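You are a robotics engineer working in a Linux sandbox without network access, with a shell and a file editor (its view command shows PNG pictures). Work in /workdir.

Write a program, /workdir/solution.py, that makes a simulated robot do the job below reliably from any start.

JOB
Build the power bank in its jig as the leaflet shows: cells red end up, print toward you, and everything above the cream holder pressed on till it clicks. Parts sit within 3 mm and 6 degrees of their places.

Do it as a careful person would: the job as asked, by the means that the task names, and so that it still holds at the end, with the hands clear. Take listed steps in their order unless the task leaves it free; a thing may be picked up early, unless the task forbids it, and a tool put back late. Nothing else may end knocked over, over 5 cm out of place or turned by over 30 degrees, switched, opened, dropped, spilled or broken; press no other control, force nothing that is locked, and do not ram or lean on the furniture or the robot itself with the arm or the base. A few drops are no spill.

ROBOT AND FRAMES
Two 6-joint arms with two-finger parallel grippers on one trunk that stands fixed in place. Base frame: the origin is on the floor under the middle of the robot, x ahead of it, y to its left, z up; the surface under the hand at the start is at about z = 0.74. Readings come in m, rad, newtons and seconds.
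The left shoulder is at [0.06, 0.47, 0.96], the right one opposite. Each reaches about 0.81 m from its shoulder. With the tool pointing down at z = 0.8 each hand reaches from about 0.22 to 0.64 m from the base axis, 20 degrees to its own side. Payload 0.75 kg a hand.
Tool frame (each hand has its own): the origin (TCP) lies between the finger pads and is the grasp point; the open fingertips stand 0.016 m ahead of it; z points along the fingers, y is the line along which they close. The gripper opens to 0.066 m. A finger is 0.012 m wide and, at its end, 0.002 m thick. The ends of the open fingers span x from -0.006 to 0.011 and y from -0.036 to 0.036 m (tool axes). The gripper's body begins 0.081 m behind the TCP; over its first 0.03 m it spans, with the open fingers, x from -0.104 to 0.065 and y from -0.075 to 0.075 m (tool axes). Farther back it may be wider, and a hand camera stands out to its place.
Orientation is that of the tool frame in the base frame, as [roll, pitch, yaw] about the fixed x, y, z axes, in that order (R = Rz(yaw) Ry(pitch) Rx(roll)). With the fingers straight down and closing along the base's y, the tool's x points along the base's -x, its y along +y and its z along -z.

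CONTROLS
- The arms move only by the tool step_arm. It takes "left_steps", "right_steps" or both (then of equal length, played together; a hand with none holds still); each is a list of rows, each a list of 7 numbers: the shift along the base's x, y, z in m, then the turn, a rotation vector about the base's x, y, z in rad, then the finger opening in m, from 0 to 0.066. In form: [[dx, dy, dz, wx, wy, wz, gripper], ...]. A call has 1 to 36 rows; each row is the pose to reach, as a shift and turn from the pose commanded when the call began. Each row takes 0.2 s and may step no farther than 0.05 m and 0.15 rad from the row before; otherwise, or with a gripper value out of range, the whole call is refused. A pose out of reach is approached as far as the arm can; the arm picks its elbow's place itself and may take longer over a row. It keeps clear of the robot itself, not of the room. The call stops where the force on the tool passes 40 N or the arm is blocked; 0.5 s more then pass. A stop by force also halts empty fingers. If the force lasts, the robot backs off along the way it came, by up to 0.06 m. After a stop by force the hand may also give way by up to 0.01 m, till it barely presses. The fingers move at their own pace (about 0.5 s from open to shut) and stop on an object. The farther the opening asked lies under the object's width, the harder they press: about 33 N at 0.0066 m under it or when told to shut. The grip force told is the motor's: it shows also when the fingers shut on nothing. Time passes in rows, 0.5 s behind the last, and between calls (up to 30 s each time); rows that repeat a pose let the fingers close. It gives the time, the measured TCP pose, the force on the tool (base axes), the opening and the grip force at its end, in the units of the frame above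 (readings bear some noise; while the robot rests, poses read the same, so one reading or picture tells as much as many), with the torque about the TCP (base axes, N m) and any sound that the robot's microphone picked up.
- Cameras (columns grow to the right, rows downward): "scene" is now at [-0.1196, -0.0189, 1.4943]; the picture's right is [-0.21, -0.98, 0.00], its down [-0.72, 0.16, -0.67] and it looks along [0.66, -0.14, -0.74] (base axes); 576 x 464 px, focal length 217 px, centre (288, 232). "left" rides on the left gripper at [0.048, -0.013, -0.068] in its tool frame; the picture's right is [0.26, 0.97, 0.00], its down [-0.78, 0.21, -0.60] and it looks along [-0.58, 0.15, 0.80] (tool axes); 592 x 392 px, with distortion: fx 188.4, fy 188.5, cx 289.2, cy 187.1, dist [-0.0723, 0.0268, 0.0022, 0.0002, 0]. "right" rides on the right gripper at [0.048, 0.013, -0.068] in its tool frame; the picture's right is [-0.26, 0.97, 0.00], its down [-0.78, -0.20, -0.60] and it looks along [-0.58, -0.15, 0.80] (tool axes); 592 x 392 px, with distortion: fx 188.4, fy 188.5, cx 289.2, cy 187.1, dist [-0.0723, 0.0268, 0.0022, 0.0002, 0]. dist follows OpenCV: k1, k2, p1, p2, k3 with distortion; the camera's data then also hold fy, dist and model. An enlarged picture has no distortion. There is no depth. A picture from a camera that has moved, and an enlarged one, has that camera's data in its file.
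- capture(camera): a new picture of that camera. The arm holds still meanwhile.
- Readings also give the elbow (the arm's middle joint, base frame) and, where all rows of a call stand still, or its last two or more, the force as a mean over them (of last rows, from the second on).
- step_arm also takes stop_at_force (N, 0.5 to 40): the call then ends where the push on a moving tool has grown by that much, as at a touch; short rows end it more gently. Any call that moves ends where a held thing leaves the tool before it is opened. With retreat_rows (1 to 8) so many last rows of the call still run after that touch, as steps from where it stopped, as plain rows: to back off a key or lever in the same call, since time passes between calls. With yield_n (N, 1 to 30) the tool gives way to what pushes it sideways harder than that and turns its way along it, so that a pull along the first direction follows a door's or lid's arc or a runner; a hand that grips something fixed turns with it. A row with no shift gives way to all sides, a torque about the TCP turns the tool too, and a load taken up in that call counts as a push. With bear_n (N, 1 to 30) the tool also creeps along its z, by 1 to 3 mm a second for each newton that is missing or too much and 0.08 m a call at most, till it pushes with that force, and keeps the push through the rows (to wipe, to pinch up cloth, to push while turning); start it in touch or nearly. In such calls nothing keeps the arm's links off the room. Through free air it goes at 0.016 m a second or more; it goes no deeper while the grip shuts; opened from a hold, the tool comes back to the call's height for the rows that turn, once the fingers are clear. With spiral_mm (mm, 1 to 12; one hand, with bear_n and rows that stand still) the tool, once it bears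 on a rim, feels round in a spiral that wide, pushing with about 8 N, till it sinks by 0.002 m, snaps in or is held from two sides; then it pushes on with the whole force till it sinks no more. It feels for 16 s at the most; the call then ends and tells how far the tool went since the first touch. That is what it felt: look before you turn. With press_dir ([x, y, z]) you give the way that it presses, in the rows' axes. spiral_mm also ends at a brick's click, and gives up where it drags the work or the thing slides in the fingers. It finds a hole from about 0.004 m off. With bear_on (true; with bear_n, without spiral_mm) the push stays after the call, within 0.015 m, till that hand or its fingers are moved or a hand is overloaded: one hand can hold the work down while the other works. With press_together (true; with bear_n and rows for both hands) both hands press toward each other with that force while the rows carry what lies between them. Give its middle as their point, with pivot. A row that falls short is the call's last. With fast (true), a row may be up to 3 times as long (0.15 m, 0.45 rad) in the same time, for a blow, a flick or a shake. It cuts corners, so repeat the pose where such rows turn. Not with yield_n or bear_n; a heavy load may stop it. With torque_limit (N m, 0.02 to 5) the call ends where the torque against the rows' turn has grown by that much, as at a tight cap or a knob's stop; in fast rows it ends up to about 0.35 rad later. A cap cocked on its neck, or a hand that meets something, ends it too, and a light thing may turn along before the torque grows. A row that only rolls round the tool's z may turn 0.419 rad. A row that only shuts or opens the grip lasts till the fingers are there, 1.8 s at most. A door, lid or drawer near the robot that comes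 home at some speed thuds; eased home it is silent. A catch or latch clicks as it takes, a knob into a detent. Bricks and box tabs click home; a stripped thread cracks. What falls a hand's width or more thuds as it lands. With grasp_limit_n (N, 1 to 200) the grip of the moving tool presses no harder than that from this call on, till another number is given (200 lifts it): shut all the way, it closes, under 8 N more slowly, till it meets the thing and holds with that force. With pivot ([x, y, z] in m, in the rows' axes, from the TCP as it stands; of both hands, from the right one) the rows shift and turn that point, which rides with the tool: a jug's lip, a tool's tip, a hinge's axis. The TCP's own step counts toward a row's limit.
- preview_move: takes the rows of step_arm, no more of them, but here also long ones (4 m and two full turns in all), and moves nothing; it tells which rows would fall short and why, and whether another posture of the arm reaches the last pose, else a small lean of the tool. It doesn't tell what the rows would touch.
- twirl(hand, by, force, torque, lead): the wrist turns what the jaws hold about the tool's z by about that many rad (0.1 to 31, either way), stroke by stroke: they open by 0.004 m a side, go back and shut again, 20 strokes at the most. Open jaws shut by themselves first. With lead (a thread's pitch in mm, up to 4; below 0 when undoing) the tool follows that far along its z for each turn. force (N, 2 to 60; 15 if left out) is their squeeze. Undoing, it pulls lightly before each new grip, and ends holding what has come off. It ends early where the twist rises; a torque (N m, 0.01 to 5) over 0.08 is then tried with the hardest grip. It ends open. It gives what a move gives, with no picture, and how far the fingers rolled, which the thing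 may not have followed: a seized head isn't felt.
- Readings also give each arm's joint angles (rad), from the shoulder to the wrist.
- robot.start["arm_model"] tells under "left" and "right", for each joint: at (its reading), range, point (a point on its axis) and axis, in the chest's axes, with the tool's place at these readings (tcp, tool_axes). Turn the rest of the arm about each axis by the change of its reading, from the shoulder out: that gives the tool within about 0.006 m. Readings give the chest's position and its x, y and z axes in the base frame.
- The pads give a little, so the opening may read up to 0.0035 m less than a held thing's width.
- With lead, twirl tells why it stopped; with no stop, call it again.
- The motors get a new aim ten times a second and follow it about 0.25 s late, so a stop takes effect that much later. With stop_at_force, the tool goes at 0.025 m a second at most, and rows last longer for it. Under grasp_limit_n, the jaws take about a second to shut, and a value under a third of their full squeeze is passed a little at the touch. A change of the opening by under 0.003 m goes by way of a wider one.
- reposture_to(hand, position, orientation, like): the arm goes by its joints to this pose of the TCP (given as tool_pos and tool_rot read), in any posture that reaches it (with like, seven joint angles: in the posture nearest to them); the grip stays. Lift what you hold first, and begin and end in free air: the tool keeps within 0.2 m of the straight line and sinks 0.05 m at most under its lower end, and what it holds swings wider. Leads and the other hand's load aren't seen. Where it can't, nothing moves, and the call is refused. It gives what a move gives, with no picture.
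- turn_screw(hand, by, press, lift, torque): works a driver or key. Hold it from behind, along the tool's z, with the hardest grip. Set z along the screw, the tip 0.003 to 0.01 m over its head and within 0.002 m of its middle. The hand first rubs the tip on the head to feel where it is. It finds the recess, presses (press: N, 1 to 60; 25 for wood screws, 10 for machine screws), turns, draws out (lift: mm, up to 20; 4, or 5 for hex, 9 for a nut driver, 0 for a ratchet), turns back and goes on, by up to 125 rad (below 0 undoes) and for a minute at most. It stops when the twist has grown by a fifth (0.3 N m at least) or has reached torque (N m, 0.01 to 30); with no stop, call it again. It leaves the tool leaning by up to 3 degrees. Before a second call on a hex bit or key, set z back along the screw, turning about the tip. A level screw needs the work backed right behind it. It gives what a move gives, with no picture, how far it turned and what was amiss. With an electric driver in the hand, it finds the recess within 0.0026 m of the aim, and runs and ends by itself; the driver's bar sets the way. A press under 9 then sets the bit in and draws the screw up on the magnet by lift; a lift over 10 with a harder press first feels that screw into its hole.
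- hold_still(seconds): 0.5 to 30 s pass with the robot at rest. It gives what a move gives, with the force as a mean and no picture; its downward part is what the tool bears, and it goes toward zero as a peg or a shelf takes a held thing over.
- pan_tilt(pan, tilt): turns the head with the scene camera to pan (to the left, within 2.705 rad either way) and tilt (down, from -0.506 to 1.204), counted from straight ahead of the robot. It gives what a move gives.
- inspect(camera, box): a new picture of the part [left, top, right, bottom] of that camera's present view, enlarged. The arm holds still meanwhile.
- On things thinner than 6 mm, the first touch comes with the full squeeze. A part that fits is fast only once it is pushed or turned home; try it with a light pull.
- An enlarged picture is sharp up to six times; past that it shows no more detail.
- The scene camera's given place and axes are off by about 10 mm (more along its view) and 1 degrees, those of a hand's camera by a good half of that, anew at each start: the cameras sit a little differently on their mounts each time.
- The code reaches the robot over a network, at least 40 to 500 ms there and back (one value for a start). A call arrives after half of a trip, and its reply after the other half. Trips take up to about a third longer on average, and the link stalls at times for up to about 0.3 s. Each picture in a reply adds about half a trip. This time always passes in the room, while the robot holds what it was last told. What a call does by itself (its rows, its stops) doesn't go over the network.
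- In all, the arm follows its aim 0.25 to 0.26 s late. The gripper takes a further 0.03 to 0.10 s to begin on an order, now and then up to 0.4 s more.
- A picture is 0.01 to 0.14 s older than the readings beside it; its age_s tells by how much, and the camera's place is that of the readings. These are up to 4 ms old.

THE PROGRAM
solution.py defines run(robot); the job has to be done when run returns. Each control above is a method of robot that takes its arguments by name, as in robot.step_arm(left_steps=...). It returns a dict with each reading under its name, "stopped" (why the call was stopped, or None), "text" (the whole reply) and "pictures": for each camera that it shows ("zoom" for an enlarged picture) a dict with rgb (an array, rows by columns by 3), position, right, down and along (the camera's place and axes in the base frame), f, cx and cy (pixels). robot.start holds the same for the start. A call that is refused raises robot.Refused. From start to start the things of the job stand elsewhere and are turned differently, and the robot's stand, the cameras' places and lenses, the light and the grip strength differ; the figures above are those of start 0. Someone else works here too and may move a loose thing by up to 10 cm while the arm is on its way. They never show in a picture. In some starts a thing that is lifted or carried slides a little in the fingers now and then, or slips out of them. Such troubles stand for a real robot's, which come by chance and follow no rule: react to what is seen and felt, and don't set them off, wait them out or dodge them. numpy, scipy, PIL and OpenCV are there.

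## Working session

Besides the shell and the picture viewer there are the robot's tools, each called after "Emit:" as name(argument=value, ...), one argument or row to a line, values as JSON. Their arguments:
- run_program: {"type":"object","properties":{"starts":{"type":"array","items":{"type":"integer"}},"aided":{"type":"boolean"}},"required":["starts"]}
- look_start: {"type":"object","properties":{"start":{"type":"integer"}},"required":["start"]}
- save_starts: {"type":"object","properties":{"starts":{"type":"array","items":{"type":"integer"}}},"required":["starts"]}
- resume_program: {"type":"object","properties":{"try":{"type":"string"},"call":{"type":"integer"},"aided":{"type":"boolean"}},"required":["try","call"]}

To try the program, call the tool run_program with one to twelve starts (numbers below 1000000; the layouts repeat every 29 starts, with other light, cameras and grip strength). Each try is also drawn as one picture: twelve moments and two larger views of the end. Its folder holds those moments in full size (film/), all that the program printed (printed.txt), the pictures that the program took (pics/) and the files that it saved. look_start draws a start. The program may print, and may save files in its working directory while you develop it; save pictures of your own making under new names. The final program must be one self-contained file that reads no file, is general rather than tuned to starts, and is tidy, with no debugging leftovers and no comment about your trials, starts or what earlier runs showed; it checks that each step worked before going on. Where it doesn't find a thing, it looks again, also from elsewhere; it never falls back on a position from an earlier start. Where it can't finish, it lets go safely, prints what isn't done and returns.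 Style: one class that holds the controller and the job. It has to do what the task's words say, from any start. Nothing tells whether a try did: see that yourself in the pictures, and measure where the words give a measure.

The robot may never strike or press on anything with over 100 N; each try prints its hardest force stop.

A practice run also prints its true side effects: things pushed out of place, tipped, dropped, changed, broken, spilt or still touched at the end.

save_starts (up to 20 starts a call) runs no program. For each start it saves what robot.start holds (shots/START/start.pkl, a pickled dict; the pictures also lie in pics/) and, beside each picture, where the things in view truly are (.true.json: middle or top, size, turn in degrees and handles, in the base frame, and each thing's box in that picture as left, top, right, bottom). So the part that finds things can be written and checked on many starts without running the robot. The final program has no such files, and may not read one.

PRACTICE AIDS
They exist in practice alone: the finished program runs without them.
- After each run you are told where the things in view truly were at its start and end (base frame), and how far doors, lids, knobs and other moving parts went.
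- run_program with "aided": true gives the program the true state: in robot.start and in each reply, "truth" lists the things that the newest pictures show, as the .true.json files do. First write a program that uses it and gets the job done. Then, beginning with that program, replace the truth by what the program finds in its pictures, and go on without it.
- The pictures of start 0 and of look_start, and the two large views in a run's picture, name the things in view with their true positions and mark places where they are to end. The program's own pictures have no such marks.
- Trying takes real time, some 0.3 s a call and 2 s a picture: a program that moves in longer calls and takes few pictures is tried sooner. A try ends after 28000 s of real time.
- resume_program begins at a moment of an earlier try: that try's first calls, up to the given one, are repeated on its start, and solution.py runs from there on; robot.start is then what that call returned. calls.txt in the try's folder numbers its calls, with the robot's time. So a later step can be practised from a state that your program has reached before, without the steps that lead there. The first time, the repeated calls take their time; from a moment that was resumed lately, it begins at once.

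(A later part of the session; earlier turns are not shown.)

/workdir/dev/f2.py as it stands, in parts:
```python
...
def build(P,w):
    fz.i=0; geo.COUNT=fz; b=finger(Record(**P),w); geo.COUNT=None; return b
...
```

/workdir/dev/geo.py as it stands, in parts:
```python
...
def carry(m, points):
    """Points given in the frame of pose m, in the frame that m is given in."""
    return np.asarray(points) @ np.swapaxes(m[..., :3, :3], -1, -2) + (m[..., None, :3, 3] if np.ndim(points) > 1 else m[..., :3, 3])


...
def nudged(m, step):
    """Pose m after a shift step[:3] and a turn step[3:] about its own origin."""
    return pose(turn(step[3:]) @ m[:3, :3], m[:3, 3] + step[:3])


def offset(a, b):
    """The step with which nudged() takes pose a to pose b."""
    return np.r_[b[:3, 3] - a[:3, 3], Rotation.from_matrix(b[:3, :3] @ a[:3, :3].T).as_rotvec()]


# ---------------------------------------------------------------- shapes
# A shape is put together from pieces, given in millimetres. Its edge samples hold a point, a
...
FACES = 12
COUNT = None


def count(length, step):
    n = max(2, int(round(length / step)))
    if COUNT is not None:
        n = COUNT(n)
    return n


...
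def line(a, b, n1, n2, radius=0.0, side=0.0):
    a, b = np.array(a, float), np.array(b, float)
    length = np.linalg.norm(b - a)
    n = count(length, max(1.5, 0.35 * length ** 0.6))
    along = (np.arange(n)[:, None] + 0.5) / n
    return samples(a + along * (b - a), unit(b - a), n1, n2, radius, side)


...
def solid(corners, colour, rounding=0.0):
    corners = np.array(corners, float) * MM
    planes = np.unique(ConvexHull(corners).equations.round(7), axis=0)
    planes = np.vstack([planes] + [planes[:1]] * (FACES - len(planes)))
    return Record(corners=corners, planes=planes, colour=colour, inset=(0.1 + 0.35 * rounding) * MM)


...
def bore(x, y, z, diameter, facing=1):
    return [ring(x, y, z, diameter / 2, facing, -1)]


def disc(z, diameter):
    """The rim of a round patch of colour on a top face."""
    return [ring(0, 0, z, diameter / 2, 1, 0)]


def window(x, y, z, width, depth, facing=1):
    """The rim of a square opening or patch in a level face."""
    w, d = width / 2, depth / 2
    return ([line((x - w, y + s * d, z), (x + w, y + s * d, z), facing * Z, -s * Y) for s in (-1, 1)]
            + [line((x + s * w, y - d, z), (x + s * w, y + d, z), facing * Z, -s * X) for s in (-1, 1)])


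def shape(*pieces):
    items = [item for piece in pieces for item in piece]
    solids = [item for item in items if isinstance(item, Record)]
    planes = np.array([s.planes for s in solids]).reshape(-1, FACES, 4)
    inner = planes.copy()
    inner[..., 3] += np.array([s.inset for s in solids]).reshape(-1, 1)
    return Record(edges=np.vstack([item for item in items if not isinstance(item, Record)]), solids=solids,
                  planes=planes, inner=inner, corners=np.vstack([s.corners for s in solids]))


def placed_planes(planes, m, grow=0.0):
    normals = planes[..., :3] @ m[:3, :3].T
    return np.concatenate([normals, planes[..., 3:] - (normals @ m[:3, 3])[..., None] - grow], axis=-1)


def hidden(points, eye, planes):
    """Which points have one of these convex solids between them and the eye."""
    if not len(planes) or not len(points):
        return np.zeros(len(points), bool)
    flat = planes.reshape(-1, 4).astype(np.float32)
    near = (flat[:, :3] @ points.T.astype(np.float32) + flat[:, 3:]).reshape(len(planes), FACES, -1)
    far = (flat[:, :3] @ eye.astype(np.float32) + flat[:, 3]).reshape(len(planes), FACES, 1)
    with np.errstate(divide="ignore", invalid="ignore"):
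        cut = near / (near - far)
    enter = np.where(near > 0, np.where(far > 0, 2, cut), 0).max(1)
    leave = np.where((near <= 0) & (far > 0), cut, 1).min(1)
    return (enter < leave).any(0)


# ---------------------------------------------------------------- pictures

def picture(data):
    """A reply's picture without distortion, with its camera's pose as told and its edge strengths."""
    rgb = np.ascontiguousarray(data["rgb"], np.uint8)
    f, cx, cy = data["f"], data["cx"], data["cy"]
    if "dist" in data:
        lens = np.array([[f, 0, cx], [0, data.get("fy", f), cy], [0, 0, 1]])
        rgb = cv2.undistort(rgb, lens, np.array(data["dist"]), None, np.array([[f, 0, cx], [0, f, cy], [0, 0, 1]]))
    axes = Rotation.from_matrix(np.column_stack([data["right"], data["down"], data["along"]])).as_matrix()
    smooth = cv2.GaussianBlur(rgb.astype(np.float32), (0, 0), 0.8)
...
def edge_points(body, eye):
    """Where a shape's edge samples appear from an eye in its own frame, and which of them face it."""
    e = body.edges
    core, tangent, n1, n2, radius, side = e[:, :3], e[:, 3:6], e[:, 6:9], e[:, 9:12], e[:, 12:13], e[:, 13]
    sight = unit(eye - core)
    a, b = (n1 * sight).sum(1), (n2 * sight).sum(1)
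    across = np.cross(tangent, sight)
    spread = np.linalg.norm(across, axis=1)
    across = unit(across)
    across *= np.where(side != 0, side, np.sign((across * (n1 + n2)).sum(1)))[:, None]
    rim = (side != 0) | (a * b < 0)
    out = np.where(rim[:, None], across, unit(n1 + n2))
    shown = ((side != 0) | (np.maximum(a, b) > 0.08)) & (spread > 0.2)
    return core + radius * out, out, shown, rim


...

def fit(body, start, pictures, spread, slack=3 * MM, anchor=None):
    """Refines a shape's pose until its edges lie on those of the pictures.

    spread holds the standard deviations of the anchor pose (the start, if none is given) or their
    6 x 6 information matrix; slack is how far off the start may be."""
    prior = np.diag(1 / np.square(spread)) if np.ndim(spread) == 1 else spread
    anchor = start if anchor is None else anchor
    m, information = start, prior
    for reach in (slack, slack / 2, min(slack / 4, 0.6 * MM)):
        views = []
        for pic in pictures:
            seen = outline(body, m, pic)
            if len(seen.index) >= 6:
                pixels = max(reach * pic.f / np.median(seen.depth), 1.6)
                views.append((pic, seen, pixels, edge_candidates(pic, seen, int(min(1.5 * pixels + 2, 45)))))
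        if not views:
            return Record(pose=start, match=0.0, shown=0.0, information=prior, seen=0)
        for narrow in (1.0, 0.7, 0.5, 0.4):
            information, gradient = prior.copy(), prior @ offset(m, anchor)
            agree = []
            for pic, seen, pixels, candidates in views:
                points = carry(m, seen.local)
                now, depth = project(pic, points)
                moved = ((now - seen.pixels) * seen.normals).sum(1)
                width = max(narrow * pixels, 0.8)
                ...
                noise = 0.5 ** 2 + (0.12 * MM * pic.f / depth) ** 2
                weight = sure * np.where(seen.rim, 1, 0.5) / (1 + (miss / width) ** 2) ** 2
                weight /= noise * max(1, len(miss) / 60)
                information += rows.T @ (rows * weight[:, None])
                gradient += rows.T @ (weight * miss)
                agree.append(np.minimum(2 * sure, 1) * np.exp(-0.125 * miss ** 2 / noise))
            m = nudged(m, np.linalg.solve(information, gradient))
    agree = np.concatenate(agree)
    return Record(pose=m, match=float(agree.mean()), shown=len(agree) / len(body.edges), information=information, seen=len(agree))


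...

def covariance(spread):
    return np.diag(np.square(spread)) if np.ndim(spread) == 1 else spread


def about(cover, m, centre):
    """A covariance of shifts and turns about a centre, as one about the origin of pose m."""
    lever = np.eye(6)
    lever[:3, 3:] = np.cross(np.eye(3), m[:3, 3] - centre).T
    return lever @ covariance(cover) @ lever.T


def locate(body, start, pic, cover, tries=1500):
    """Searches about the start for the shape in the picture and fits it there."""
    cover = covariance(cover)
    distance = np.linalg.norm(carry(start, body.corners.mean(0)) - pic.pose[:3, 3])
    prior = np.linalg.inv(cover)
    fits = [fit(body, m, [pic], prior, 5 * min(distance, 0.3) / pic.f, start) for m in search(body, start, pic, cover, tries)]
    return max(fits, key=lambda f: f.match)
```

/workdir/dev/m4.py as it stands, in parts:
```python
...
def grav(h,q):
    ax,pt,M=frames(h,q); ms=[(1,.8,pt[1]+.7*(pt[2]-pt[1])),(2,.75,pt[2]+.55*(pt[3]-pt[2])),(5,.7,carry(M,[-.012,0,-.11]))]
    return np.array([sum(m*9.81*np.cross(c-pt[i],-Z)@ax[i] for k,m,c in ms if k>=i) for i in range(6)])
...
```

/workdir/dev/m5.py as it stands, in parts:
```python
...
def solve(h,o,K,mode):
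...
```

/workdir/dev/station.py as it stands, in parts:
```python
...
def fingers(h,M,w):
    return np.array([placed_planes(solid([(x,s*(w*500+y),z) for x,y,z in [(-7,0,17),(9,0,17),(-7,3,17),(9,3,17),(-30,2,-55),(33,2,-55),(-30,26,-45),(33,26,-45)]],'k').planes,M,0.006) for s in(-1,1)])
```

```bash
mkdir -p /workdir/src && cd /workdir/src && python3 - <<'E'
s=open('../dev/geo.py').read()
i=s.index('# ---------------------------------------------------------------- shapes'); j=s.index('# ---------------------------------------------------------------- pictures')
shapes=s[i:j]; vision=s[j:]
shapes=shapes.replace('''COUNT = None


def count(length, step):
    n = max(2, int(round(length / step)))
    if COUNT is not None:
        n = COUNT(n)
    return n
''','''

def count(length, step):
    return max(2, int(round(length / step)))
''')
open('b_shapes.py','w').write(shapes.rstrip()+'\n'); open('c_vision.py','w').write(vision)
E
cat > a_pose.py <<'E'
"""Builds the power bank in its jig."""
from types import SimpleNamespace as Record

import cv2
import numpy as np
from scipy.optimize import least_squares
from scipy.spatial import ConvexHull
from scipy.spatial.transform import Rotation

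MM = 1e-3
DEG = np.pi / 180
EYE = np.eye(4)
X, Y, Z = np.eye(3)


# ---------------------------------------------------------------- poses
# Poses are 4 x 4 matrices; most helpers also take stacks of them.

def unit(v):
    v = np.asarray(v, float)
    return v / np.maximum(np.linalg.norm(v, axis=-1, keepdims=True), 1e-12)


def turn(rotvec):
    rotvec = np.asarray(rotvec, float)
    return Rotation.from_rotvec(rotvec.reshape(-1, 3)).as_matrix().reshape(rotvec.shape + (3,))


def pose(rot=np.eye(3), at=(0, 0, 0)):
    rot, at = np.asarray(rot), np.asarray(at, float)
    m = np.zeros(np.broadcast_shapes(rot.shape[:-2], at.shape[:-1]) + (4, 4))
    m[..., :3, :3], m[..., :3, 3], m[..., 3, 3] = rot, at, 1
    return m


def inverse(m):
    back = np.swapaxes(m[..., :3, :3], -1, -2)
    return pose(back, -(back @ m[..., :3, 3:])[..., 0])


def carry(m, points):
    """Points given in the frame of pose m, in the frame that m is given in."""
    at = m[..., None, :3, 3] if np.ndim(points) > 1 else m[..., :3, 3]
    return np.asarray(points) @ np.swapaxes(m[..., :3, :3], -1, -2) + at


def shifted(m, by):
    return pose(m[..., :3, :3], m[..., :3, 3] + by)


def nudged(m, step):
    """Pose m after a shift step[:3] and a turn step[3:] about its own origin."""
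    return pose(turn(step[..., 3:]) @ m[..., :3, :3], m[..., :3, 3] + step[..., :3])


def offset(a, b):
    """The step with which nudged() takes pose a to pose b."""
    rot = b[..., :3, :3] @ np.swapaxes(a[..., :3, :3], -1, -2)
    rotvec = Rotation.from_matrix(rot.reshape(-1, 3, 3)).as_rotvec().reshape(rot.shape[:-1])
    return np.concatenate([b[..., :3, 3] - a[..., :3, 3], rotvec], axis=-1)


def spread(shift, angle):
    """The covariance of a pose from the standard deviations of its place and its turn."""
    return np.diag(np.square(np.r_[np.broadcast_to(shift, 3), np.broadcast_to(angle, 3)]))


def about(cover, m, centre):
    """A covariance of shifts and turns about a centre, as one about the origin of pose m."""
    lever = np.eye(6)
    lever[:3, 3:] = np.cross(np.eye(3), m[:3, 3] - centre).T
    return lever @ cover @ lever.T


def turned(cover, rot):
    """A covariance given in the axes rot, in the axes that rot is given in."""
    both = np.kron(np.eye(2), rot)
    return both @ cover @ both.T
E
python3 - <<'E'
s=open('/workdir/src/b_shapes.py').read()
i=s.index('def shape(*pieces)'); j=s.index('def hidden(')
s=s[:i]+'''def shape(*pieces):
    items = [item for piece in pieces for item in piece]
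    solids = [item for item in items if isinstance(item, Record)]
    edges = [item for item in items if not isinstance(item, Record)]
    planes = np.array([s.planes for s in solids])
    inner = planes.copy()
    inner[..., 3] += np.array([[s.inset] for s in solids])
    return Record(edges=np.vstack([np.zeros((0, 14))] + edges), solids=solids, planes=planes, inner=inner,
                  corners=np.array([np.resize(s.corners, (2 * FACES, 3)) for s in solids]))


def placed(*bodies):
    """The solids of some (shape, pose) pairs, with the boxes that bound them."""
    planes, corners = [np.zeros((0, FACES, 4))], [np.zeros((0, 2 * FACES, 3))]
    for body, m in bodies:
        normals = body.planes[..., :3] @ m[:3, :3].T
        planes.append(np.dstack([normals, body.planes[..., 3] - normals @ m[:3, 3]]))
        corners.append(carry(m, body.corners))
    corners = np.vstack(corners)
    return Record(planes=np.vstack(planes), low=corners.min(1), high=corners.max(1))


def distances(points, solids, cap=25 * MM):
    """How far each point is at least from the solids (negative inside), up to cap."""
    flat = points.reshape(-1, 3).astype(np.float32)
    out = np.full(len(flat), cap, np.float32)
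    order = np.flatnonzero(flat[:, 2] < solids.high[:, 2].max(initial=-1) + cap)
    order = order[np.argsort(flat[order, 0])]
    x, y, z = columns = np.ascontiguousarray(flat[order].T)
    for planes, low, high in zip(solids.planes.astype(np.float32), solids.low - cap, solids.high + cap):
        span = slice(*np.searchsorted(x, np.float32([low[0], high[0]])))
        near = span.start + np.flatnonzero((y[span] > low[1]) & (y[span] < high[1]) & (z[span] > low[2]) & (z[span] < high[2]))
        if len(near):
            depth = (planes[:, :3] @ columns[:, near] + planes[:, 3:]).max(0)
            out[order[near]] = np.minimum(out[order[near]], depth)
    return out.reshape(points.shape[:-1])


'''+s[j:]
open('/workdir/src/b_shapes.py','w').write(s)
s=open('/workdir/src/c_vision.py').read()
i=s.index('def covariance(spread)'); j=s.index('def locate(')
s=s[:i]+s[j:]
s=s.replace('''    cover = covariance(cover)
    distance = np.linalg.norm(carry(start, body.corners.mean(0)) - pic.pose[:3, 3])
    prior = np.linalg.inv(cover)
    fits = [fit(body, m, [pic], prior,''','''    distance = np.linalg.norm(carry(start, body.corners.mean((0, 1))) - pic.pose[:3, 3])
    fits = [fit(body, m, [pic], cover,''')
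s=s.replace('''def fit(body, start, pictures, spread, slack''','''def fit(body, start, pictures, cover, slack''').replace('''    spread holds the standard deviations of the anchor pose (the start, if none is given) or their
    6 x 6 information matrix; slack is how far off the start may be."""
    prior = np.diag(1 / np.square(spread)) if np.ndim(spread) == 1 else spread
''','''    cover is the covariance of the anchor pose (the start, if none is given); slack is how far off
    the start may be."""
    prior = np.linalg.inv(cover)
''').replace("return Record(pose=start, match=0.0, shown=0.0, information=prior, seen=0)","return Record(pose=anchor, match=0.0, cover=cover, seen=0)").replace("match=float(agree.mean()), shown=len(agree) / len(body.edges), information=information, seen=len(agree))","match=float(agree.mean()), cover=np.linalg.inv(information), seen=len(agree))").replace("    spread = np.linalg.norm(across, axis=1)","    sine = np.linalg.norm(across, axis=1)").replace("(spread > 0.2)","(sine > 0.2)")
open('/workdir/src/c_vision.py','w').write(s)
E
cat > d_arm.py <<'E'
# ---------------------------------------------------------------- arms and hands
# Joint angles are kept as the right arm counts them; the left arm's readings are mirrored.

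AXES = (Z, Y, Y, Z, Y, Z)
LINKS = np.array([(0, 0, 0), (0.05955, 0, 0.3), (0, 0, 0.3), (0, 0, 0), (0, 0, 0), (0, 0, 0.1997)])
LOWEST = np.array([-3.054, -1.815, 0.197, -3.054, -1.833, -3.054])
HIGHEST = np.array([3.054, 1.222, 3.107, 3.054, 2.199, 3.054])
READ = [0, 1, 3, 4, 5, 6]
STIFFNESS = np.array([43, 265, 227, 10, 37, 10.4])
# How far a joint's aim must lead it, in rad: for the weight that it bears (per N m), and for friction.
SAG = np.array([0, 3.15, 2.3, 17, 12, 30]) * 1e-3
DRAG = np.array([3.5, 4, 8, 3.5, 2, 4]) * 1e-3
LOADED_DRAG = np.array([0, 1.1, 0, 0, 0, 0]) * 1e-3
WIDEST = 0.066
PAD = np.array([2.2, 0, 16]) * MM
# Sections of a finger (y counts outward from the gap) and of the hand behind it: z, x and y spans.
FINGER = (((16, (-2.8, 7.1), (0, 2)), (-40, (-22.6, 17.8), (5.7, 26.6))),
          ((-40, (-24, 24), (5.7, 29)), (-81, (-32, 33), (5.7, 40))))
PALM = (((-81, (-22, 33), (-75, 75)), (-110, (-22, 33), (-75, 75))),
        ((-85, (-104, -22), (-25, 25)), (-135, (-104, -22), (-25, 25))),
        ((-62, (40, 65), (-26, 26)), (-90, (33, 65), (-26, 26))),
        ((-110, (-38, 38), (-40, 40)), (-230, (-35, 35), (-35, 35))))


def chain(joints):
    """The tool's pose, and each joint's axis and a point on it, in the shoulder's frame."""
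    rot, at = np.broadcast_to(np.eye(3), joints.shape[:-1] + (3, 3)), np.zeros(joints.shape[:-1] + (3,))
    axes, points = [], []
    for angle, axis, link in zip(np.moveaxis(joints, -1, 0), AXES, LINKS):
        axes.append(rot @ axis)
        points.append(at)
        rot = rot @ turn(np.multiply.outer(angle, axis))
        at = at + rot @ link
    return pose(rot, at), np.stack(axes, -2), np.stack(points, -2)


def jacobian(joints, point=(0, 0, 0)):
    """How a point of the tool shifts and turns with each joint."""
    tool, axes, points = chain(joints)
    return np.vstack([np.cross(axes, carry(tool, point) - points).T, axes.T])


def weight_torques(joints):
    tool, axes, points = chain(joints)
    loads = ((2, 0.8, 0.7 * points[2]), (3, 0.75, 0.45 * points[2] + 0.55 * points[3]), (6, 0.7, carry(tool, [-0.012, 0, -0.11])))
    return sum(9.81 * mass * (np.cross(centre - points, -Z) * axes).sum(1) * (np.arange(6) < bearers) for bearers, mass, centre in loads)


def joint_solutions(tool):
    """Both wrist postures that give a tool pose in the shoulder's frame; NaN where it is too far."""
    wrist = tool[..., :3, 3] - LINKS[5, 2] * tool[..., :3, 2]
    upper, fore, kink = np.linalg.norm(LINKS[1]), LINKS[2, 2], np.arctan2(LINKS[1, 0], LINKS[1, 2])
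    cosine = (np.square(wrist).sum(-1) - upper ** 2 - fore ** 2) / (2 * upper * fore)
    bend = np.arccos(np.clip(cosine, -1, 1))
    swing = np.arctan2(wrist[..., 1], wrist[..., 0])
    lean = np.arctan2(np.hypot(wrist[..., 0], wrist[..., 1]), wrist[..., 2]) - np.arctan2(fore * np.sin(bend), upper + fore * np.cos(bend))
    rest = turn(np.multiply.outer(-lean - bend, Y)) @ turn(np.multiply.outer(-swing, Z)) @ tool[..., :3, :3]
    both = [np.stack([swing, lean - kink, bend + kink, np.arctan2(s * rest[..., 1, 2], s * rest[..., 0, 2]),
                      s * np.arccos(np.clip(rest[..., 2, 2], -1, 1)), np.arctan2(s * rest[..., 2, 1], -s * rest[..., 2, 0])], -1) for s in (1, -1)]
    return np.where((cosine < 1)[..., None, None], np.stack(both, -2), np.nan)


def leeway(joints):
    """How far, in rad, a posture is from the joints' limits and from a straight elbow or wrist."""
    room = np.minimum(np.minimum(joints - LOWEST, HIGHEST - joints).min(-1), np.abs(joints[..., 4]) - 0.1)
    return np.nan_to_num(room, nan=-1)


def joints_for(tool, counted, shift, angle):
    """The joint angles that agree best with a read tool pose and with the coarser joint readings."""
    weight = np.linalg.inv(spread(shift, angle))
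    rows = jacobian(counted)
    return counted + np.linalg.solve(rows.T @ weight @ rows + np.eye(6) / 0.0007 ** 2, rows.T @ weight @ offset(chain(counted)[0], tool))


def section_solid(sections, side=1, gap=0.0):
    return solid([(x, side * (y + gap), z) for z, xs, ys in sections for x in xs for y in ys], None, 0.5)


def hand_shape(width):
    """The hand at an opening, with the finger edges that its own camera sees."""
    gap, pieces = width / MM / 2, [section_solid(sections) for sections in PALM]
    for side in (-1, 1):
        pieces += [section_solid(sections, side, gap) for sections in FINGER]
        back, front, outer = (np.array(ends) * [1, side, 1] + side * gap * Y for ends in (
            [(-2.8, -0.1, 16), (-19.1, 4.45, -30)], [(7.15, 0, 16), (15.75, 4.95, -30)], [(7, 1.95, 16), (16.15, 22.2, -30)]))
        inside, top = unit([0, -side, -0.1]), unit([1, 0, 0.3])
        pieces += [line(*back, inside, unit([-1, 0, 0.25])), line(*front, inside, top),
                   line(*outer, top, unit([0, side, 0.35])), line(back[0], front[0], inside, Z)]
    return shape(pieces)


def skin(sections, first, last):
    """Points on a solid's front and sides, from first to last mm apart, each with the margin it needs."""
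    near, far = (np.array([z, *xs, *ys], float) for z, xs, ys in sections)
    rows, along = [], 0.0
    while along < 1.001:
        z, x0, x1, y0, y1 = near + along * (far - near)
        step = first + along * (last - first)
        xs, ys = np.linspace(x0, x1, count(x1 - x0 + step, step)), np.linspace(y0, y1, count(y1 - y0 + step, step))
        rows += [(x, y, z, 0.3 * (step - 2.5)) for x in xs for y in ys if along == 0 or x in (x0, x1) or y in (y0, y1)]
        along += step / (near[0] - far[0])
    return np.array(rows) * MM


FINGER_SKIN = np.vstack([skin(FINGER[0], 2.5, 10), skin(FINGER[1], 16, 20)])
PALM_SKIN = np.vstack([skin(sections, step, step) for sections, step in zip(PALM, (20, 20, 14, 30))])
SKIN = np.vstack([FINGER_SKIN, FINGER_SKIN * [1, -1, 1, 1], PALM_SKIN])
SWAY = np.repeat([0.5, -0.5, 0], [len(FINGER_SKIN), len(FINGER_SKIN), len(PALM_SKIN)])


def hand_gaps(tools, widths, solids):
    """How far hands at these poses and openings stay from the solids."""
    local = SKIN[:, :3] + np.multiply.outer(np.multiply.outer(widths, SWAY), Y)
    return (distances(carry(tools, local), solids) - SKIN[:, 3]).min(-1)
E
cat > /workdir/src/build.py <<'E'
import sys,glob
def source(extra=()):
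    return '\n\n'.join(open(f).read().rstrip('\n')+'\n' for f in sorted(glob.glob('/workdir/src/[a-z]_*.py'))+list(extra))
if __name__=='__main__':
    open('/workdir/solution.py','w').write(source(sys.argv[1:]))
E
cat > /workdir/dev/sol.py <<'E'
import sys; sys.path.insert(0,'/workdir/src')
import build
open('/workdir/dev/_sol.py','w').write(build.source())
from _sol import *
import _sol
E
cd ../dev; python3 - <<'E'
from sol import *
import time,kin
print(len(SKIN),len(FINGER_SKIN))
q=np.random.default_rng(0).uniform(-1,1,(1000,6))+[0,0,1.3,0,0,0]
T=chain(q)[0]; S=joint_solutions(T); print(np.nanmax(np.abs(S-q[:,None]).max(-1).min(-1)))
t=time.time(); h=hand_shape(.02); print(time.time()-t)
t=time.time(); chain(q[0]); print(time.time()-t)
import m4; print(weight_torques(q[0]),m4.grav('right',q[0]))
E
```

```text
515 162
3.7820083396230615
0.0015735626220703125
0.0001270771026611328
[ 0.         -1.74571731 -0.16924644 -0.02308236  0.2912578   0.0368215 ] [ 0.         -1.73776819 -0.16924644 -0.02308236  0.2912578   0.0368215 ]
```

```bash
cd /workdir/src; cat > e_parts.py <<'E'
# ---------------------------------------------------------------- the station and the parts
# The station's frame has its origin on the mat under the middle of the jig, x to the robot's right,
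# y away from it and z up. A part's frame lies the same way when it is seated, with z = 0 at its foot.

def around(middle, width):
    return middle - width / 2, middle + width / 2


def both_sides(near, far):
    return (near, far), (-far, -near)


TABLE = -8 * MM
CELL_SPOTS = [(x, y) for y in (22, -22) for x in (-39, -13, 13, 39)]
PORTS = (-37, -17, 3)

BASE = shape(
    box(116, 68, (3.6, 22), "black", 0.1), *[bore(x, y, 22, 19.05) for x, y in CELL_SPOTS],
    *[rod(x, 0, (22, 56), 7.6, "black", 0, (1,)) + rod(x, 0, (56, 68), 4.5, "black", 0, ()) for x in (-52.5, 52.5)])
STATION = shape(
    box(800, (-215, 105), (-8, -0.1), "blue", 1),
    *[box(x, 84, (0, 3.3), "silver", 0.1) for x in both_sides(63.6, 72)],
    *[box(x, y, (0, 3.3), "silver", 0.1) for x in both_sides(30, 63.6) for y in both_sides(38.9, 46)],
    *[box(around(-282, 196), around(y, 32), (0, 16), "grey", 0.3) for y in (-110, -175)],
    *[box(around(-190, 84), around(y, 20), (0, 14), "grey", 0.3) + bore(-216, y, 14, 5.7) + bore(-164, y, 14, 5.7) for y in (20, -40)],
    box(around(-70, 80), around(-160, 26), (0, 10), "grey", 0.3), window(-70, -160, 10, 25.2, 5.7),
    box(around(45, 32), around(-160, 26), (0, 10), "grey", 0.3), window(45, -160, 10, 14, 5.2),
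    *[box(around(x, 26), around(-170, 20), (0, 12), "grey", 0.3) + window(x, -170, 12, 13.3, 5.6) for x in (115, 160, 205)],
    *[box(around(x, 7), around(-15, 70), (0, 7), "black", 0.3) for x in (-361, -309)],
    box(116, 68, (3.6, 22), "black", 0.1), *[bore(x, y, 22, 19.05) for x, y in CELL_SPOTS])
ROOM = shape(box(1800, (-700, 400), (-200, -8), None)[-1:], box(440, (120, 220), (-8, 330), None)[-1:])

SHAPES = dict(
    cell=shape(rod(0, 0, (0, 65), 18, "teal", 1.8), disc(65, 13.8), disc(65, 6.3)),
    holder=shape(box(114, 66, (0, 7), "cream"), box(39.8, 13.9, (7, 16.8), "cream"), window(0, 0, 16.8, 25, 5.2),
                 *[bore(x, y, 7, 19.9) for x, y in CELL_SPOTS], *[bore(x, 0, 7, 5.7) for x in (-52.5, 52.5)],
                 *[bore(x, y, 7, 4.5) for x in (-26, 26) for y in (-22, 22)]),
    rail=shape(box(100, 12, (12.5, 21), "red", 0.8), *[rod(x, 0, (0.4, 12.5), 3.8, "silver", 1, (-1,)) for x in (-26, 26)],
               *[window(x, 0, 12.2, 9, 9, -1) + bore(x, 0, 21, 4) for x in (-39, -13, 13, 39)]),
    board=shape(box(96, 27, (7.1, 8.6), "green"), box(24, 4.5, (0, 7.1), "black"),
                *[box(around(x, 14.4), 7, (8.6, 23), "silver") + window(x, 0, 23, 12.7, 4.9) for x in PORTS],
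                box(around(24, 18), 7.7, (8.6, 15.7), "black"), box(around(41.8, 6.5), 6.5, (8.6, 13.1), "silver"),
                rod(41.8, 0, (13.1, 24.7), 3.2, "black", 1, (1,))),
    display=shape(box(20, 18, (6, 15.5), "white", 0.6), box(13, 4, (0, 6), "green"), window(0, 0, 15.5, 17, 15)),
    shell=shape(*[box(124, y, (0, 88), "slate") for y in both_sides(35.4, 38)], *[box(x, 76, (0, 88), "slate") for x in both_sides(59.4, 62)]),
    lid=shape(box(124, 76, (5, 8), "black", 0.2), box(118.5, 70, (0, 5), "black"), box(55, around(19.2, 11), (5, 21.5), "black", 3),
              *[window(x, 0, 8, 15.7, 8.5) for x in PORTS], window(23.9, 0, 8, 18.8, 16.5), bore(41.6, 0, 8, 11.8)),
    button=shape(rod(0, 0, (0, 14), 10, "orange", 0.9)),
    plug=shape(box(16, 9, (11, 20), "white", 0.6), box(12.4, 4.7, (0.3, 11), "white", 0.2)))
E
cat > f_job.py <<'E'
# ---------------------------------------------------------------- the controller

MOUNT = pose(Rotation.from_matrix([[-0.2557, -0.776, -0.5766], [0.9668, -0.2052, -0.1526], [0, -0.5964, 0.8027]]).as_matrix(), (0.0475, 0.0127, -0.068))
PARKED = np.array([-0.15, -0.45, 1.75, 0, 1.6, 0])


class Snag(Exception):
    """A step did not work out."""


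class PowerBankBuilder:
    def __init__(self, robot):
        self.robot = robot
        self.random = np.random.default_rng(0)
        self.arms = [self.new_arm("right", 1), self.new_arm("left", -1)]
        self.lenses = robot.start["pictures"]
        self.room = pose(turn(Z * np.pi / 2), (-0.065, -0.6225, -0.748))
        self.head = EYE
        self.things = []
        self.clicks = 0
        self.note(robot.start)

    # ------------------------------------------------------------ talking to the robot

    @staticmethod
    def new_arm(name, side):
        mirror = np.diag([1, side, 1, 1]) @ MOUNT @ np.diag([side, 1, 1, 1])
        return Record(name=name, signs=np.array([side, 1, 1, side, 1, side]), shoulder=np.array([0.06, -0.47 * side, 0.96]),
                      mount=mirror, eye=mirror, base=EYE, bias=np.zeros(6), sightings=[], trim=np.zeros((2, 6)), ways=np.zeros(6),
                      width=WIDEST, held=None)

    def note(self, reply):
        """Takes in a reply's readings."""
        for arm in self.arms:
            if arm.name + "_tool_pos" in reply:
                rot = Rotation.from_euler("xyz", reply[arm.name + "_tool_rot"]).as_matrix()
                arm.counted = np.array(reply[arm.name + "_joint angles"])[READ] * arm.signs
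                arm.joints = joints_for(pose(rot, reply[arm.name + "_tool_pos"] - arm.shoulder), arm.counted, 0.08 * MM, 0.002)
                arm.opening = reply[arm.name + "_gripper_width"]
        return reply

    def call(self, control, **arguments):
        return self.note(getattr(self.robot, control)(**arguments))

    def other(self, arm):
        return self.arms[arm is self.arms[0]]

    def tool(self, arm, joints=None):
        """The tool's true pose in the station's frame."""
        return arm.base @ chain((arm.joints if joints is None else joints) + arm.bias)[0]

    def postures(self, arm, tools):
        return joint_solutions(inverse(arm.base) @ tools) - arm.bias

    def posture_near(self, arm, tools, joints):
        """Of the two postures for each tool pose, the one nearer to these joints."""
        both = self.postures(arm, tools)
        first = np.abs(both[..., 0, :] - joints).sum(-1) < np.abs(both[..., 1, :] - joints).sum(-1)
        return np.where(first[..., None], both[..., 0, :], both[..., 1, :])

    # ------------------------------------------------------------ moving

    def lead(self, arm, joints, ways):
        """How far the joints' aims must lead them so that they move these ways (-1 to 1)."""
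        torques = weight_torques(joints)
        trim = np.where(ways > 0, arm.trim[1], arm.trim[0])
        return ways * (DRAG + LOADED_DRAG * np.abs(torques)) - SAG * torques + np.abs(ways) * trim

    def play(self, arm, aims, width=None, **options):
        """Plays joint aims as rows of step_arm."""
        arm.width = arm.width if width is None else float(np.clip(width, 0, WIDEST))
        start = chain(arm.aim)[0]
        rows = np.c_[offset(start, chain(np.array(aims))[0]), np.full(len(aims), arm.width)]
        reply = self.call("step_arm", **{arm.name + "_steps": rows.tolist()}, **options)
        arm.aim = aims[-1]
        return reply

    def grip(self, arm, width, **options):
        return self.play(arm, [arm.aim], width, **options)

    def swing(self, arm, joints):
        """Goes to a posture through free air."""
        arm.ways = np.sign(joints - arm.joints)
        arm.trim *= 0.5
        aim = np.clip(joints + self.lead(arm, joints, 0.7 * arm.ways), LOWEST + 0.005, HIGHEST - 0.005)
        tool = chain(aim)[0]
        self.call("reposture_to", hand=arm.name, position=(tool[:3, 3] + arm.shoulder).tolist(),
                  orientation=Rotation.from_matrix(tool[:3, :3]).as_euler("xyz").tolist(), like=np.insert(aim * arm.signs, 2, 0).tolist())
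        arm.aim = aim

    def follow(self, arm, path, width=None, learn=True):
        """Leads the joints along a path, taking up each joint's slack where it turns back."""
        last, lag, aims = arm.joints, arm.aim - arm.joints, []
        ways, driven = arm.ways.copy(), np.zeros(6, bool)
        for joints in path:
            moving = np.abs(joints - last) > 0.0004
            ways = np.where(moving, np.sign(joints - last), ways)
            driven |= moving
            lag = np.where(driven, self.lead(arm, joints, ways * np.where(ways == arm.ways, 1, 0.8)), lag)
            if not aims:
                aims.append(arm.joints + lag)
            aims.append(joints + lag)
            last = np.where(moving, joints, last)
        reply = self.play(arm, aims, width)
        arm.ways = ways
        if learn:
            missing = np.clip(arm.aim - arm.joints - self.lead(arm, arm.joints, ways), -0.005, 0.005)
            arm.trim[(ways > 0).astype(int), np.arange(6)] += np.where(driven, missing, 0)
        return reply

    def straight(self, arm, start, goal, pace):
        """The joint path from a posture straight to a tool pose, in steps of pace metres at most."""
        begin = self.tool(arm, start)
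        step = offset(begin, goal)
        rows = int(np.clip(np.ceil(max(np.linalg.norm(step[:3]), 0.2 * np.linalg.norm(step[3:])) / pace), 1, 34))
        return self.posture_near(arm, nudged(begin, np.outer(np.arange(1, rows + 1) / rows, step)), start)

    def glide(self, arm, goal, pace=8 * MM, width=None, learn=True):
        path = self.straight(arm, arm.joints, goal, pace)
        if leeway(path).min() < 0:
            raise Snag("the way leads out of reach")
        return self.follow(arm, path, width, learn)

    def settle(self, arm, goal, tolerance, point=PAD, tries=5):
        """Corrects the arm until a point of the tool is where the goal has it."""
        for _ in range(tries):
            tool = self.tool(arm)
            miss = np.r_[carry(goal, point) - carry(tool, point), offset(tool, goal)[3:]]
            if np.linalg.norm(miss[:3]) < tolerance and np.linalg.norm(miss[3:]) < 25 * tolerance:
                return True
            rows = np.kron(np.eye(2), arm.base[:3, :3]) @ jacobian(arm.joints + arm.bias, point)
            weight = np.linalg.inv(spread(0.1 * MM, 0.004))
            step = np.linalg.solve(rows.T @ weight @ rows + np.eye(6) / 0.01 ** 2, rows.T @ weight @ miss)
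            self.follow(arm, [arm.joints + step])
        return False

    # ------------------------------------------------------------ looking

    def hand_solids(self, arm):
        return [(hand_shape(arm.opening), self.tool(arm))]

    def look(self, arm, points=None):
        """A picture from a hand's camera (the scene camera, without an arm), enlarged to frame the points."""
        name = arm.name if arm else "scene"
        lens = self.lenses[name]
        size = np.array(lens["rgb"].shape[1::-1])
        low, high = np.zeros(2), size
        if points is not None:
            local = carry(inverse(self.tool(arm) @ arm.eye if arm else self.head), points.reshape(-1, 3))
            flat = np.clip(local[:, :2] / np.maximum(local[:, 2:], 0.01), -1.6, 1.6)
            k1, k2 = lens.get("dist", (0, 0))[:2]
            square = np.square(flat).sum(1, keepdims=True)
            pixels = np.clip(lens["f"] * flat * (1 + k1 * square + k2 * square ** 2) + [lens["cx"], lens["cy"]], 0, size)
            span = size * np.clip((np.ptp(pixels, axis=0) / size).max(), 1 / 6, 1)
            low = np.clip((pixels.min(0) + pixels.max(0) - span) / 2, 0, size - span)
            high = low + span
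        pic = picture(self.call("inspect", camera=name, box=np.r_[low, high].round().astype(int).tolist())["pictures"]["zoom"])
        if arm:
            arm.joints = joints_for(shifted(pic.pose @ inverse(arm.mount), -arm.shoulder), arm.counted, 0.08 * MM, 0.001)
        pic.pose = self.tool(arm) @ arm.eye if arm else self.head
        pic.blockers = placed(*[body for each in self.arms for body in self.hand_solids(each)]).planes
        return pic

    def vantages(self, arm, target, distance, steepest=50 * DEG, n=1500):
        """Postures from which the hand's camera sees a point above the fingertips."""
        zenith, azimuth, roll = self.random.uniform([0, -np.pi, -np.pi], [steepest, np.pi, np.pi], (n, 3)).T
        rot = turn(np.outer(azimuth, Z)) @ turn(np.outer(np.pi + zenith, Y)) @ turn(np.outer(roll, Z))
        cameras = pose(rot @ turn(-0.38 * X), target - distance * rot[:, :, 2])
        joints = self.postures(arm, cameras @ inverse(arm.eye)).reshape(-1, 6)
        return joints[leeway(joints) > 0.15]

    # ------------------------------------------------------------ calibration

    def find_station(self):
        """Finds the station with the scene camera, and so where the robot stands."""
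        told = picture(self.lenses["scene"]).pose
        for cover in (spread([0.05, 0.03, 0.01], [0.02, 0.02, 0.03]), spread(0.005, 0.01)):
            self.head = self.room @ told
            self.stand()
            pic = self.look(None, STATION.corners[0] * 1.1)
            found = locate(STATION, EYE, pic, cover, 20000)
            self.head = inverse(found.pose) @ self.head
            step = offset(found.pose, EYE)
            self.room = pose(turn(step[5] * Z), step[:3] * [1, 1, 0]) @ self.room
        self.stand()
        return found

    def stand(self):
        for arm in self.arms:
            arm.base = self.room @ pose(at=arm.shoulder)

    def find_fingers(self, arm):
        """Finds how the hand's camera sits, from the fingers in its pictures."""
        found = Record(pose=EYE, cover=about(spread(6 * MM, 0.008), EYE, arm.mount[:3, 3]))
        for width in (0.03, WIDEST):
            self.grip(arm, width)
            pic = self.look(arm, carry(self.tool(arm), np.array([(0, y, z) for y in (-0.04, 0.04) for z in (-0.025, 0.03)])))
            pic.pose, pic.blockers = arm.mount, pic.blockers[:0]
            found = locate(hand_shape(arm.opening), found.pose, pic, found.cover + spread(0.2 * MM, 0.001), 4000)
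        arm.eye = inverse(found.pose) @ arm.mount
        arm.fingers = inverse(arm.eye), np.linalg.inv(np.linalg.cholesky(found.cover + spread(0.2 * MM, 0.002)))
        return found

    def sight_station(self, arm):
        """Takes the station in the hand camera's view as one more measurement of the arm."""
        pic = self.look(arm)
        doubt = 0.15 if len(arm.sightings) > 3 else 1
        found = locate(STATION, EYE, pic, about(spread(0.012 * doubt, 0.04 * doubt), EYE, pic.pose[:3, 3]), 5000)
        if found.match > 0.45 and found.seen > 80:
            cover = found.cover + about(spread(0.3 * MM, 0.0015), EYE, pic.pose[:3, 3])
            arm.sightings.append((arm.joints, inverse(pic.pose) @ found.pose, np.linalg.inv(np.linalg.cholesky(cover))))
            self.adjust(arm)
        return found

    def adjust(self, arm):
        """Fits the joints' zeros, the camera's mount and the shoulder's place to all sightings."""
        joints, stations, weights = map(np.array, zip(*arm.sightings))
        eye, base = inverse(arm.fingers[0]), self.room @ pose(at=arm.shoulder)
        usual = np.array([0.01] * 3 + [0.04] * 3 + [0.015, 0.015, 0.004, 0.004, 0.004, 0.02])

        def misfit(p):
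            arm.bias, arm.base, arm.eye = p[:6], nudged(base, p[6:12]), nudged(EYE, p[12:]) @ eye
            misses = weights @ offset(EYE, self.tool(arm, joints) @ arm.eye @ stations)[..., None]
            return np.r_[misses.ravel(), p[:12] / usual, arm.fingers[1] @ p[12:]]

        return misfit(least_squares(misfit, np.zeros(18), loss="soft_l1", f_scale=2, x_scale=0.01, diff_step=None, max_nfev=30).x)

    def calibrate(self, arm):
        side = arm.signs[0]
        for x, y in ((150, -150), (0, 0), (50, -100), (-50, -150), (0, 0), (150, -100), (-70, -100), (0, -50)):
            target = np.array([x if side > 0 else -x - 180, y, 0]) * MM
            joints = self.vantages(arm, target, 0.3)
            tools = self.tool(arm, joints)
            joints = joints[(carry(tools, SKIN[::4, :3])[..., 2].min(1) > 0.14) & (hand_gaps(tools, WIDEST, placed((ROOM, EYE))) > 0.015)]
            novelty = np.min([np.linalg.norm(np.sin((joints - before[0]) / 2), axis=1) for before in arm.sightings or [(PARKED,)]], axis=0)
            self.swing(arm, joints[np.argmax(novelty - 0.08 * np.abs(joints - arm.joints).sum(1))])
            found = self.sight_station(arm)
            print(arm.name, arm.joints.round(2), round(found.match, 2), found.seen, (offset(EYE, found.pose) * 1e3).round(1))
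        self.swing(arm, PARKED)

    def prepare(self):
        self.stand()
        for arm in self.arms:
            self.swing(arm, PARKED)
        print(self.find_station().match, self.room[:3, 3])
        for arm in self.arms:
            found = self.find_fingers(arm)
            print(found.match, (offset(EYE, found.pose) * 1e3).round(1))
            self.calibrate(arm)
            print((arm.bias * 1e3).round(1), (offset(self.room @ pose(at=arm.shoulder), arm.base) * 1e3).round(1), self.adjust(arm).std())
E
cat > /workdir/dev/rec.py <<'E'
# ---- development recorder (never part of the final file)
import pickle, time, traceback, os, copy
np.set_printoptions(linewidth=220, suppress=True, precision=3)
class Recorder:
    def __init__(s, robot):
        s.r = robot; s.start = robot.start; s.Refused = robot.Refused; s.log = []; s.n = 0; s.npic = 0; s.job = None; s.t0 = time.time(); s.views = []
    def __getattr__(s, name):
        def f(**kw):
            try: r = getattr(s.r, name)(**kw)
            except s.Refused as e:
                s.n += 1; s.log.append(dict(call=name, kw=kw, n=s.n, refused=str(e))); print('REFUSED', name, str(e)[:200]); raise
            s.n += 1
            e = {k: v for k, v in r.items() if k != 'pictures'}; e.update(call=name, kw=kw, n=s.n); s.log.append(e); s.last = r
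            if r.get('stopped'): print('  STOPPED', s.n, r['stopped'])
            return r
        return f
def save_view(job, pic, arm):
    n = job.robot.n
    cv2.imwrite('v%04d.png' % n, pic.rgb[..., ::-1])
    job.robot.views.append(dict(n=n, f=pic.f, centre=pic.centre, pose=pic.pose.copy(), blockers=pic.blockers, arm=arm.name if arm else None,
        tools={a.name: job.tool(a) for a in job.arms}, openings={a.name: a.opening for a in job.arms}))
    pic.n = n
def checkpoint(job, name=None):
    state = {k: v for k, v in job.__dict__.items() if k != 'robot'}
    pickle.dump(state, open('state_%04d.pkl' % job.robot.n, 'wb')); print('checkpoint', job.robot.n, name or '', 'real %.0f s' % (time.time() - job.robot.t0))
def restore(job, path):
    job.__dict__.update(pickle.load(open(path, 'rb'))); job.robot.n = int(path[-8:-4]); job.note(job.robot.start)
class Dev(PowerBankBuilder):
    def look(self, arm, points=None):
        pic = super().look(arm, points); save_view(self, pic, arm); return pic
def develop(robot, f, cls=None):
    R = Recorder(robot); job = (cls or Dev)(R)
    try: f(job)
    except Exception: print(traceback.format_exc())
    finally: pickle.dump((R.log, R.views), open('log.pkl', 'wb')); print('calls', R.n, 'pics', len(R.views), 'real %.0f s' % (time.time() - R.t0), 'cpu %.0f' % time.process_time())
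def tl(az, tilt, roll=0):
    """tool rotation: z tilted from straight down toward azimuth az (station frame); roll 0 = camera on the inner side"""
    return turn(Z * az * DEG) @ turn(Y * (180 - tilt) * DEG) @ turn(Z * roll * DEG)
def at_pad(rot, p): return pose(rot, np.array(p) * MM - rot @ PAD)
def goto(job, arm, T):
    S = job.postures(arm, T); S = S[leeway(S) > 0.02]
    if not len(S): raise Snag('no ik %s' % T[:3, 3])
    job.swing(arm, S[np.abs(S - arm.joints).sum(1).argmin()])
def miss(job, arm, T): return ((carry(job.tool(arm), PAD) - carry(T, PAD)) * 1e3).round(2), (offset(T, job.tool(arm))[3:] * 1e3).round(0)
E
cat > /workdir/dev/x1.py <<'E'
def exp(job):
    job.prepare(); checkpoint(job)
    R, L = job.arms
    for arm, rot, p in ((R, tl(90, 45, 180), (0, 0, 90)), (R, tl(120, 50, 0), (-30, 20, 90)), (R, tl(90, 0), (100, -260, 70))):
        T = at_pad(rot, p); goto(job, arm, shifted(T, [0, -.01, .04])); print('hover', *miss(job, arm, shifted(T, [0, -.01, .04])))
        for d, pace in (([0, 0, .008], .008), ([0.001, 0, .003], .002), ([0.0005, 0.0007, .003], .002), ([0.0005, 0.0007, -.007], .002), ([0, 0, .01], .004)):
            G = shifted(T, d); job.glide(arm, G, pace); print('glide', d, *miss(job, arm, G))
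            for i in range(3):
                if job.settle(arm, G, .2 * MM, tries=1): break
                print('   settle', *miss(job, arm, G), (arm.trim * 1e3).round(1).tolist())
        job.call('hold_still', seconds=3); print('creep', *miss(job, arm, G))
        job.glide(arm, shifted(T, [0, -.01, .06]))
    # stiffness: press shut fingers on the table
    job.grip(R, 0)
    T = at_pad(tl(90, 30), (60, -270, -8)); goto(job, R, shifted(T, [0, 0, .03])); job.glide(R, shifted(T, [0, 0, .006])); job.settle(R, shifted(T, [0, 0, .006]), .3 * MM)
    job.glide(R, shifted(T, [0, 0, -.002]), .001, learn=False); a0 = R.aim.copy(); print('touch', carry(job.tool(R), np.array([[-2.8, 0, 16], [7.1, 0, 16]]) * MM) * 1e3)
    def rd(tag):
        r = job.play(R, [R.aim] * 6); f = np.r_[r.get('right_mean force', r['right_force']), r['right_torque']]
        print(tag, (carry(job.tool(R), PAD) * 1e3).round(1), f[:3], 'dq', ((R.aim - R.joints) * 1e3).round(1), 'tau', (jacobian(R.joints).T @ f).round(2)); return r
    r = rd('0'); print(r['text'])
    J = jacobian(R.joints, PAD)[:3]
    for F in (5, 10, 20, 28):
        job.play(R, list(np.linspace(R.aim, a0 + J.T @ [0, 0, -F] / STIFFNESS, 4)[1:])); rd(F)
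    a1 = a0 + J.T @ [0, 0, -18] / STIFFNESS; job.play(R, [a1]); rd(18)
    for j, d in ((0, .03), (3, .05), (4, .03), (5, .05)):
        for s in (1, -1): job.play(R, [a1, a1 + s * d * np.eye(6)[j]]); rd('j%d %d' % (j, s))
    job.play(R, list(np.linspace(R.aim, a0, 4)[1:])); rd('off')
    job.glide(R, shifted(T, [0, 0, .03]))
def run(robot): develop(robot, exp)
E
python3 build.py ../dev/rec.py ../dev/x1.py; cd ..; python3 -c "import solution"
```

```text
(no output)
```

Emit:
run_program(
  starts=[0],
)

```text
start 0: the program ran to its end; ended at 26 s after 25 calls; force stops 0; side effects: none; picture: runs/009_start0/film.png
truly, at the start (base frame, m): teal battery cell middle [0.448, 0.295, 0.78], turned 90.0 degrees; teal battery cell middle [0.448, 0.243, 0.78], turned 130.0 degrees; teal battery cell middle [0.448, 0.191, 0.78], turned 170.0 degrees; teal battery cell middle [0.374, 0.163, 0.772], turned 9.0 degrees; teal battery cell middle [0.546, 0.315, 0.78], turned -15.0 degrees; teal battery cell middle [0.513, 0.243, 0.78], turned -70.0 degrees; teal battery cell middle [0.513, 0.191, 0.78], turned -30.0 degrees; teal battery cell middle [0.513, 0.139, 0.78], turned 10.0 degrees; cream cell holder middle [0.653, 0.305, 0.762], turned 123.0 degrees; red contact rail middle [0.599, 0.088, 0.76], turned -146.0 degrees; red contact rail middle [0.41, 0.046, 0.754], turned 97.0 degrees; green charge board middle [0.5, 0.022, 0.76], turned -90.0 degrees; white charge display middle [0.501, -0.138, 0.756], turned 88.0 degrees; grey case shell middle [0.594, -0.244, 0.792], turned 44.0 degrees; black case lid middle [0.376, -0.318, 0.755], turned 83.0 degrees; orange button cap middle [0.453, -0.2, 0.755], turned -141.0 degrees
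truly, at the end (base frame, m): teal battery cell middle [0.448, 0.295, 0.78], turned 90.0 degrees; teal battery cell middle [0.448, 0.243, 0.78], turned 130.0 degrees; teal battery cell middle [0.448, 0.191, 0.78], turned 170.0 degrees; teal battery cell middle [0.374, 0.163, 0.772], turned 9.0 degrees; teal battery cell middle [0.546, 0.315, 0.78], turned -15.0 degrees; teal battery cell middle [0.513, 0.243, 0.78], turned -70.0 degrees; teal battery cell middle [0.513, 0.191, 0.78], turned -30.0 degrees; teal battery cell middle [0.513, 0.139, 0.78], turned 10.0 degrees; cream cell holder middle [0.653, 0.305, 0.762], turned 123.0 degrees; red contact rail middle [0.599, 0.088, 0.76], turned -146.0 degrees; red contact rail middle [0.41, 0.046, 0.754], turned 97.0 degrees; green charge board middle [0.5, 0.022, 0.76], turned -90.0 degrees; white charge display middle [0.501, -0.138, 0.756], turned 88.0 degrees; grey case shell middle [0.594, -0.244, 0.792], turned 44.0 degrees; black case lid middle [0.376, -0.318, 0.755], turned 83.0 degrees; orange button cap middle [0.453, -0.2, 0.755], turned -141.0 degrees
0.7148511455334171 [-0.048 -0.625 -0.748]
0.0 [0. 0. 0. 0. 0. 0.]
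right [ 1.12  0.32  1.78  2.46 -1.18 -2.54] 0.0 0 [0. 0. 0. 0. 0. 0.]
right [ 0.99  0.81  0.91  2.52 -1.24 -2.66] 0.0 0 [0. 0. 0. 0. 0. 0.]
right [ 1.02  0.77  0.85  2.69 -1.53 -2.41] 0.0 0 [0. 0. 0. 0. 0. 0.]
right [ 1.14  0.9   0.57  2.75 -1.63 -2.53] 0.0 0 [0. 0. 0. 0. 0. 0.]
right [ 0.84  0.66  1.09  2.78 -1.06 -2.8 ] 0.0 0 [0. 0. 0. 0. 0. 0.]
right [ 0.83  0.61  1.07  2.79 -1.54 -2.79] 0.0 0 [0. 0. 0. 0. 0. 0.]
right [ 1.1   0.83  0.74  2.74 -1.36 -1.92] 0.0 0 [0. 0. 0. 0. 0. 0.]
right [ 0.92  0.94  0.47  2.81 -1.57 -2.24] 0.0 0 [0. 0. 0. 0. 0. 0.]
Traceback (most recent call last):
  File "solution.py", line 867, in develop
    try: f(job)
         ~^^^^^
  File "solution.py", line 882, in exp
    job.prepare(); checkpoint(job)
    ~~~~~~~~~~~^^
  File "solution.py", line 832, in prepare
    print((arm.bias * 1e3).round(1), (offset(self.room @ pose(at=arm.shoulder), arm.base) * 1e3).round(1), self.adjust(arm).std())
                                                                                                           ~~~~~~~~~~~^^^^^
  File "solution.py", line 799, in adjust
    joints, stations, weights = map(np.array, zip(*arm.sightings))
    ^^^^^^^^^^^^^^^^^^^^^^^^^
ValueError: not enough values to unpack (expected 3, got 0)

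calls 25 pics 12 real 47 s cpu 1
```

```bash
cd /workdir/src; python3 - <<'E'
import re
s=open('d_arm.py').read()
s=s.replace('''def hand_shape(width):
    """The hand at an opening, with the finger edges that its own camera sees."""
    gap, pieces = width / MM / 2, [section_solid(sections) for sections in PALM]
''','''def fingers_shape(width):
    """The fingers at an opening, with the edges that the hand's own camera sees."""
    gap, pieces = width / MM / 2, []
''').replace('''FINGER_SKIN = ''','''PALM_SHAPE = shape([section_solid(sections) for sections in PALM])
FINGER_SKIN = ''')
open('d_arm.py','w').write(s)
s=open('f_job.py').read()
s=s.replace('''        return [(hand_shape(arm.opening), self.tool(arm))]''','''        return [(body, self.tool(arm)) for body in (fingers_shape(arm.opening), PALM_SHAPE)]''')
s=s.replace('''placed(*[body for each in self.arms for body in self.hand_solids(each)]).planes''','''placed(*[body for each in self.arms for body in self.hand_solids(each)[:1 if each is arm else None]]).planes''').replace('hand_shape(','fingers_shape(').replace('spread(0.012 * doubt','spread(0.015 * doubt')
open('f_job.py','w').write(s)
E
python3 build.py ../dev/rec.py ../dev/x1.py
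```

```text
(no output)
```

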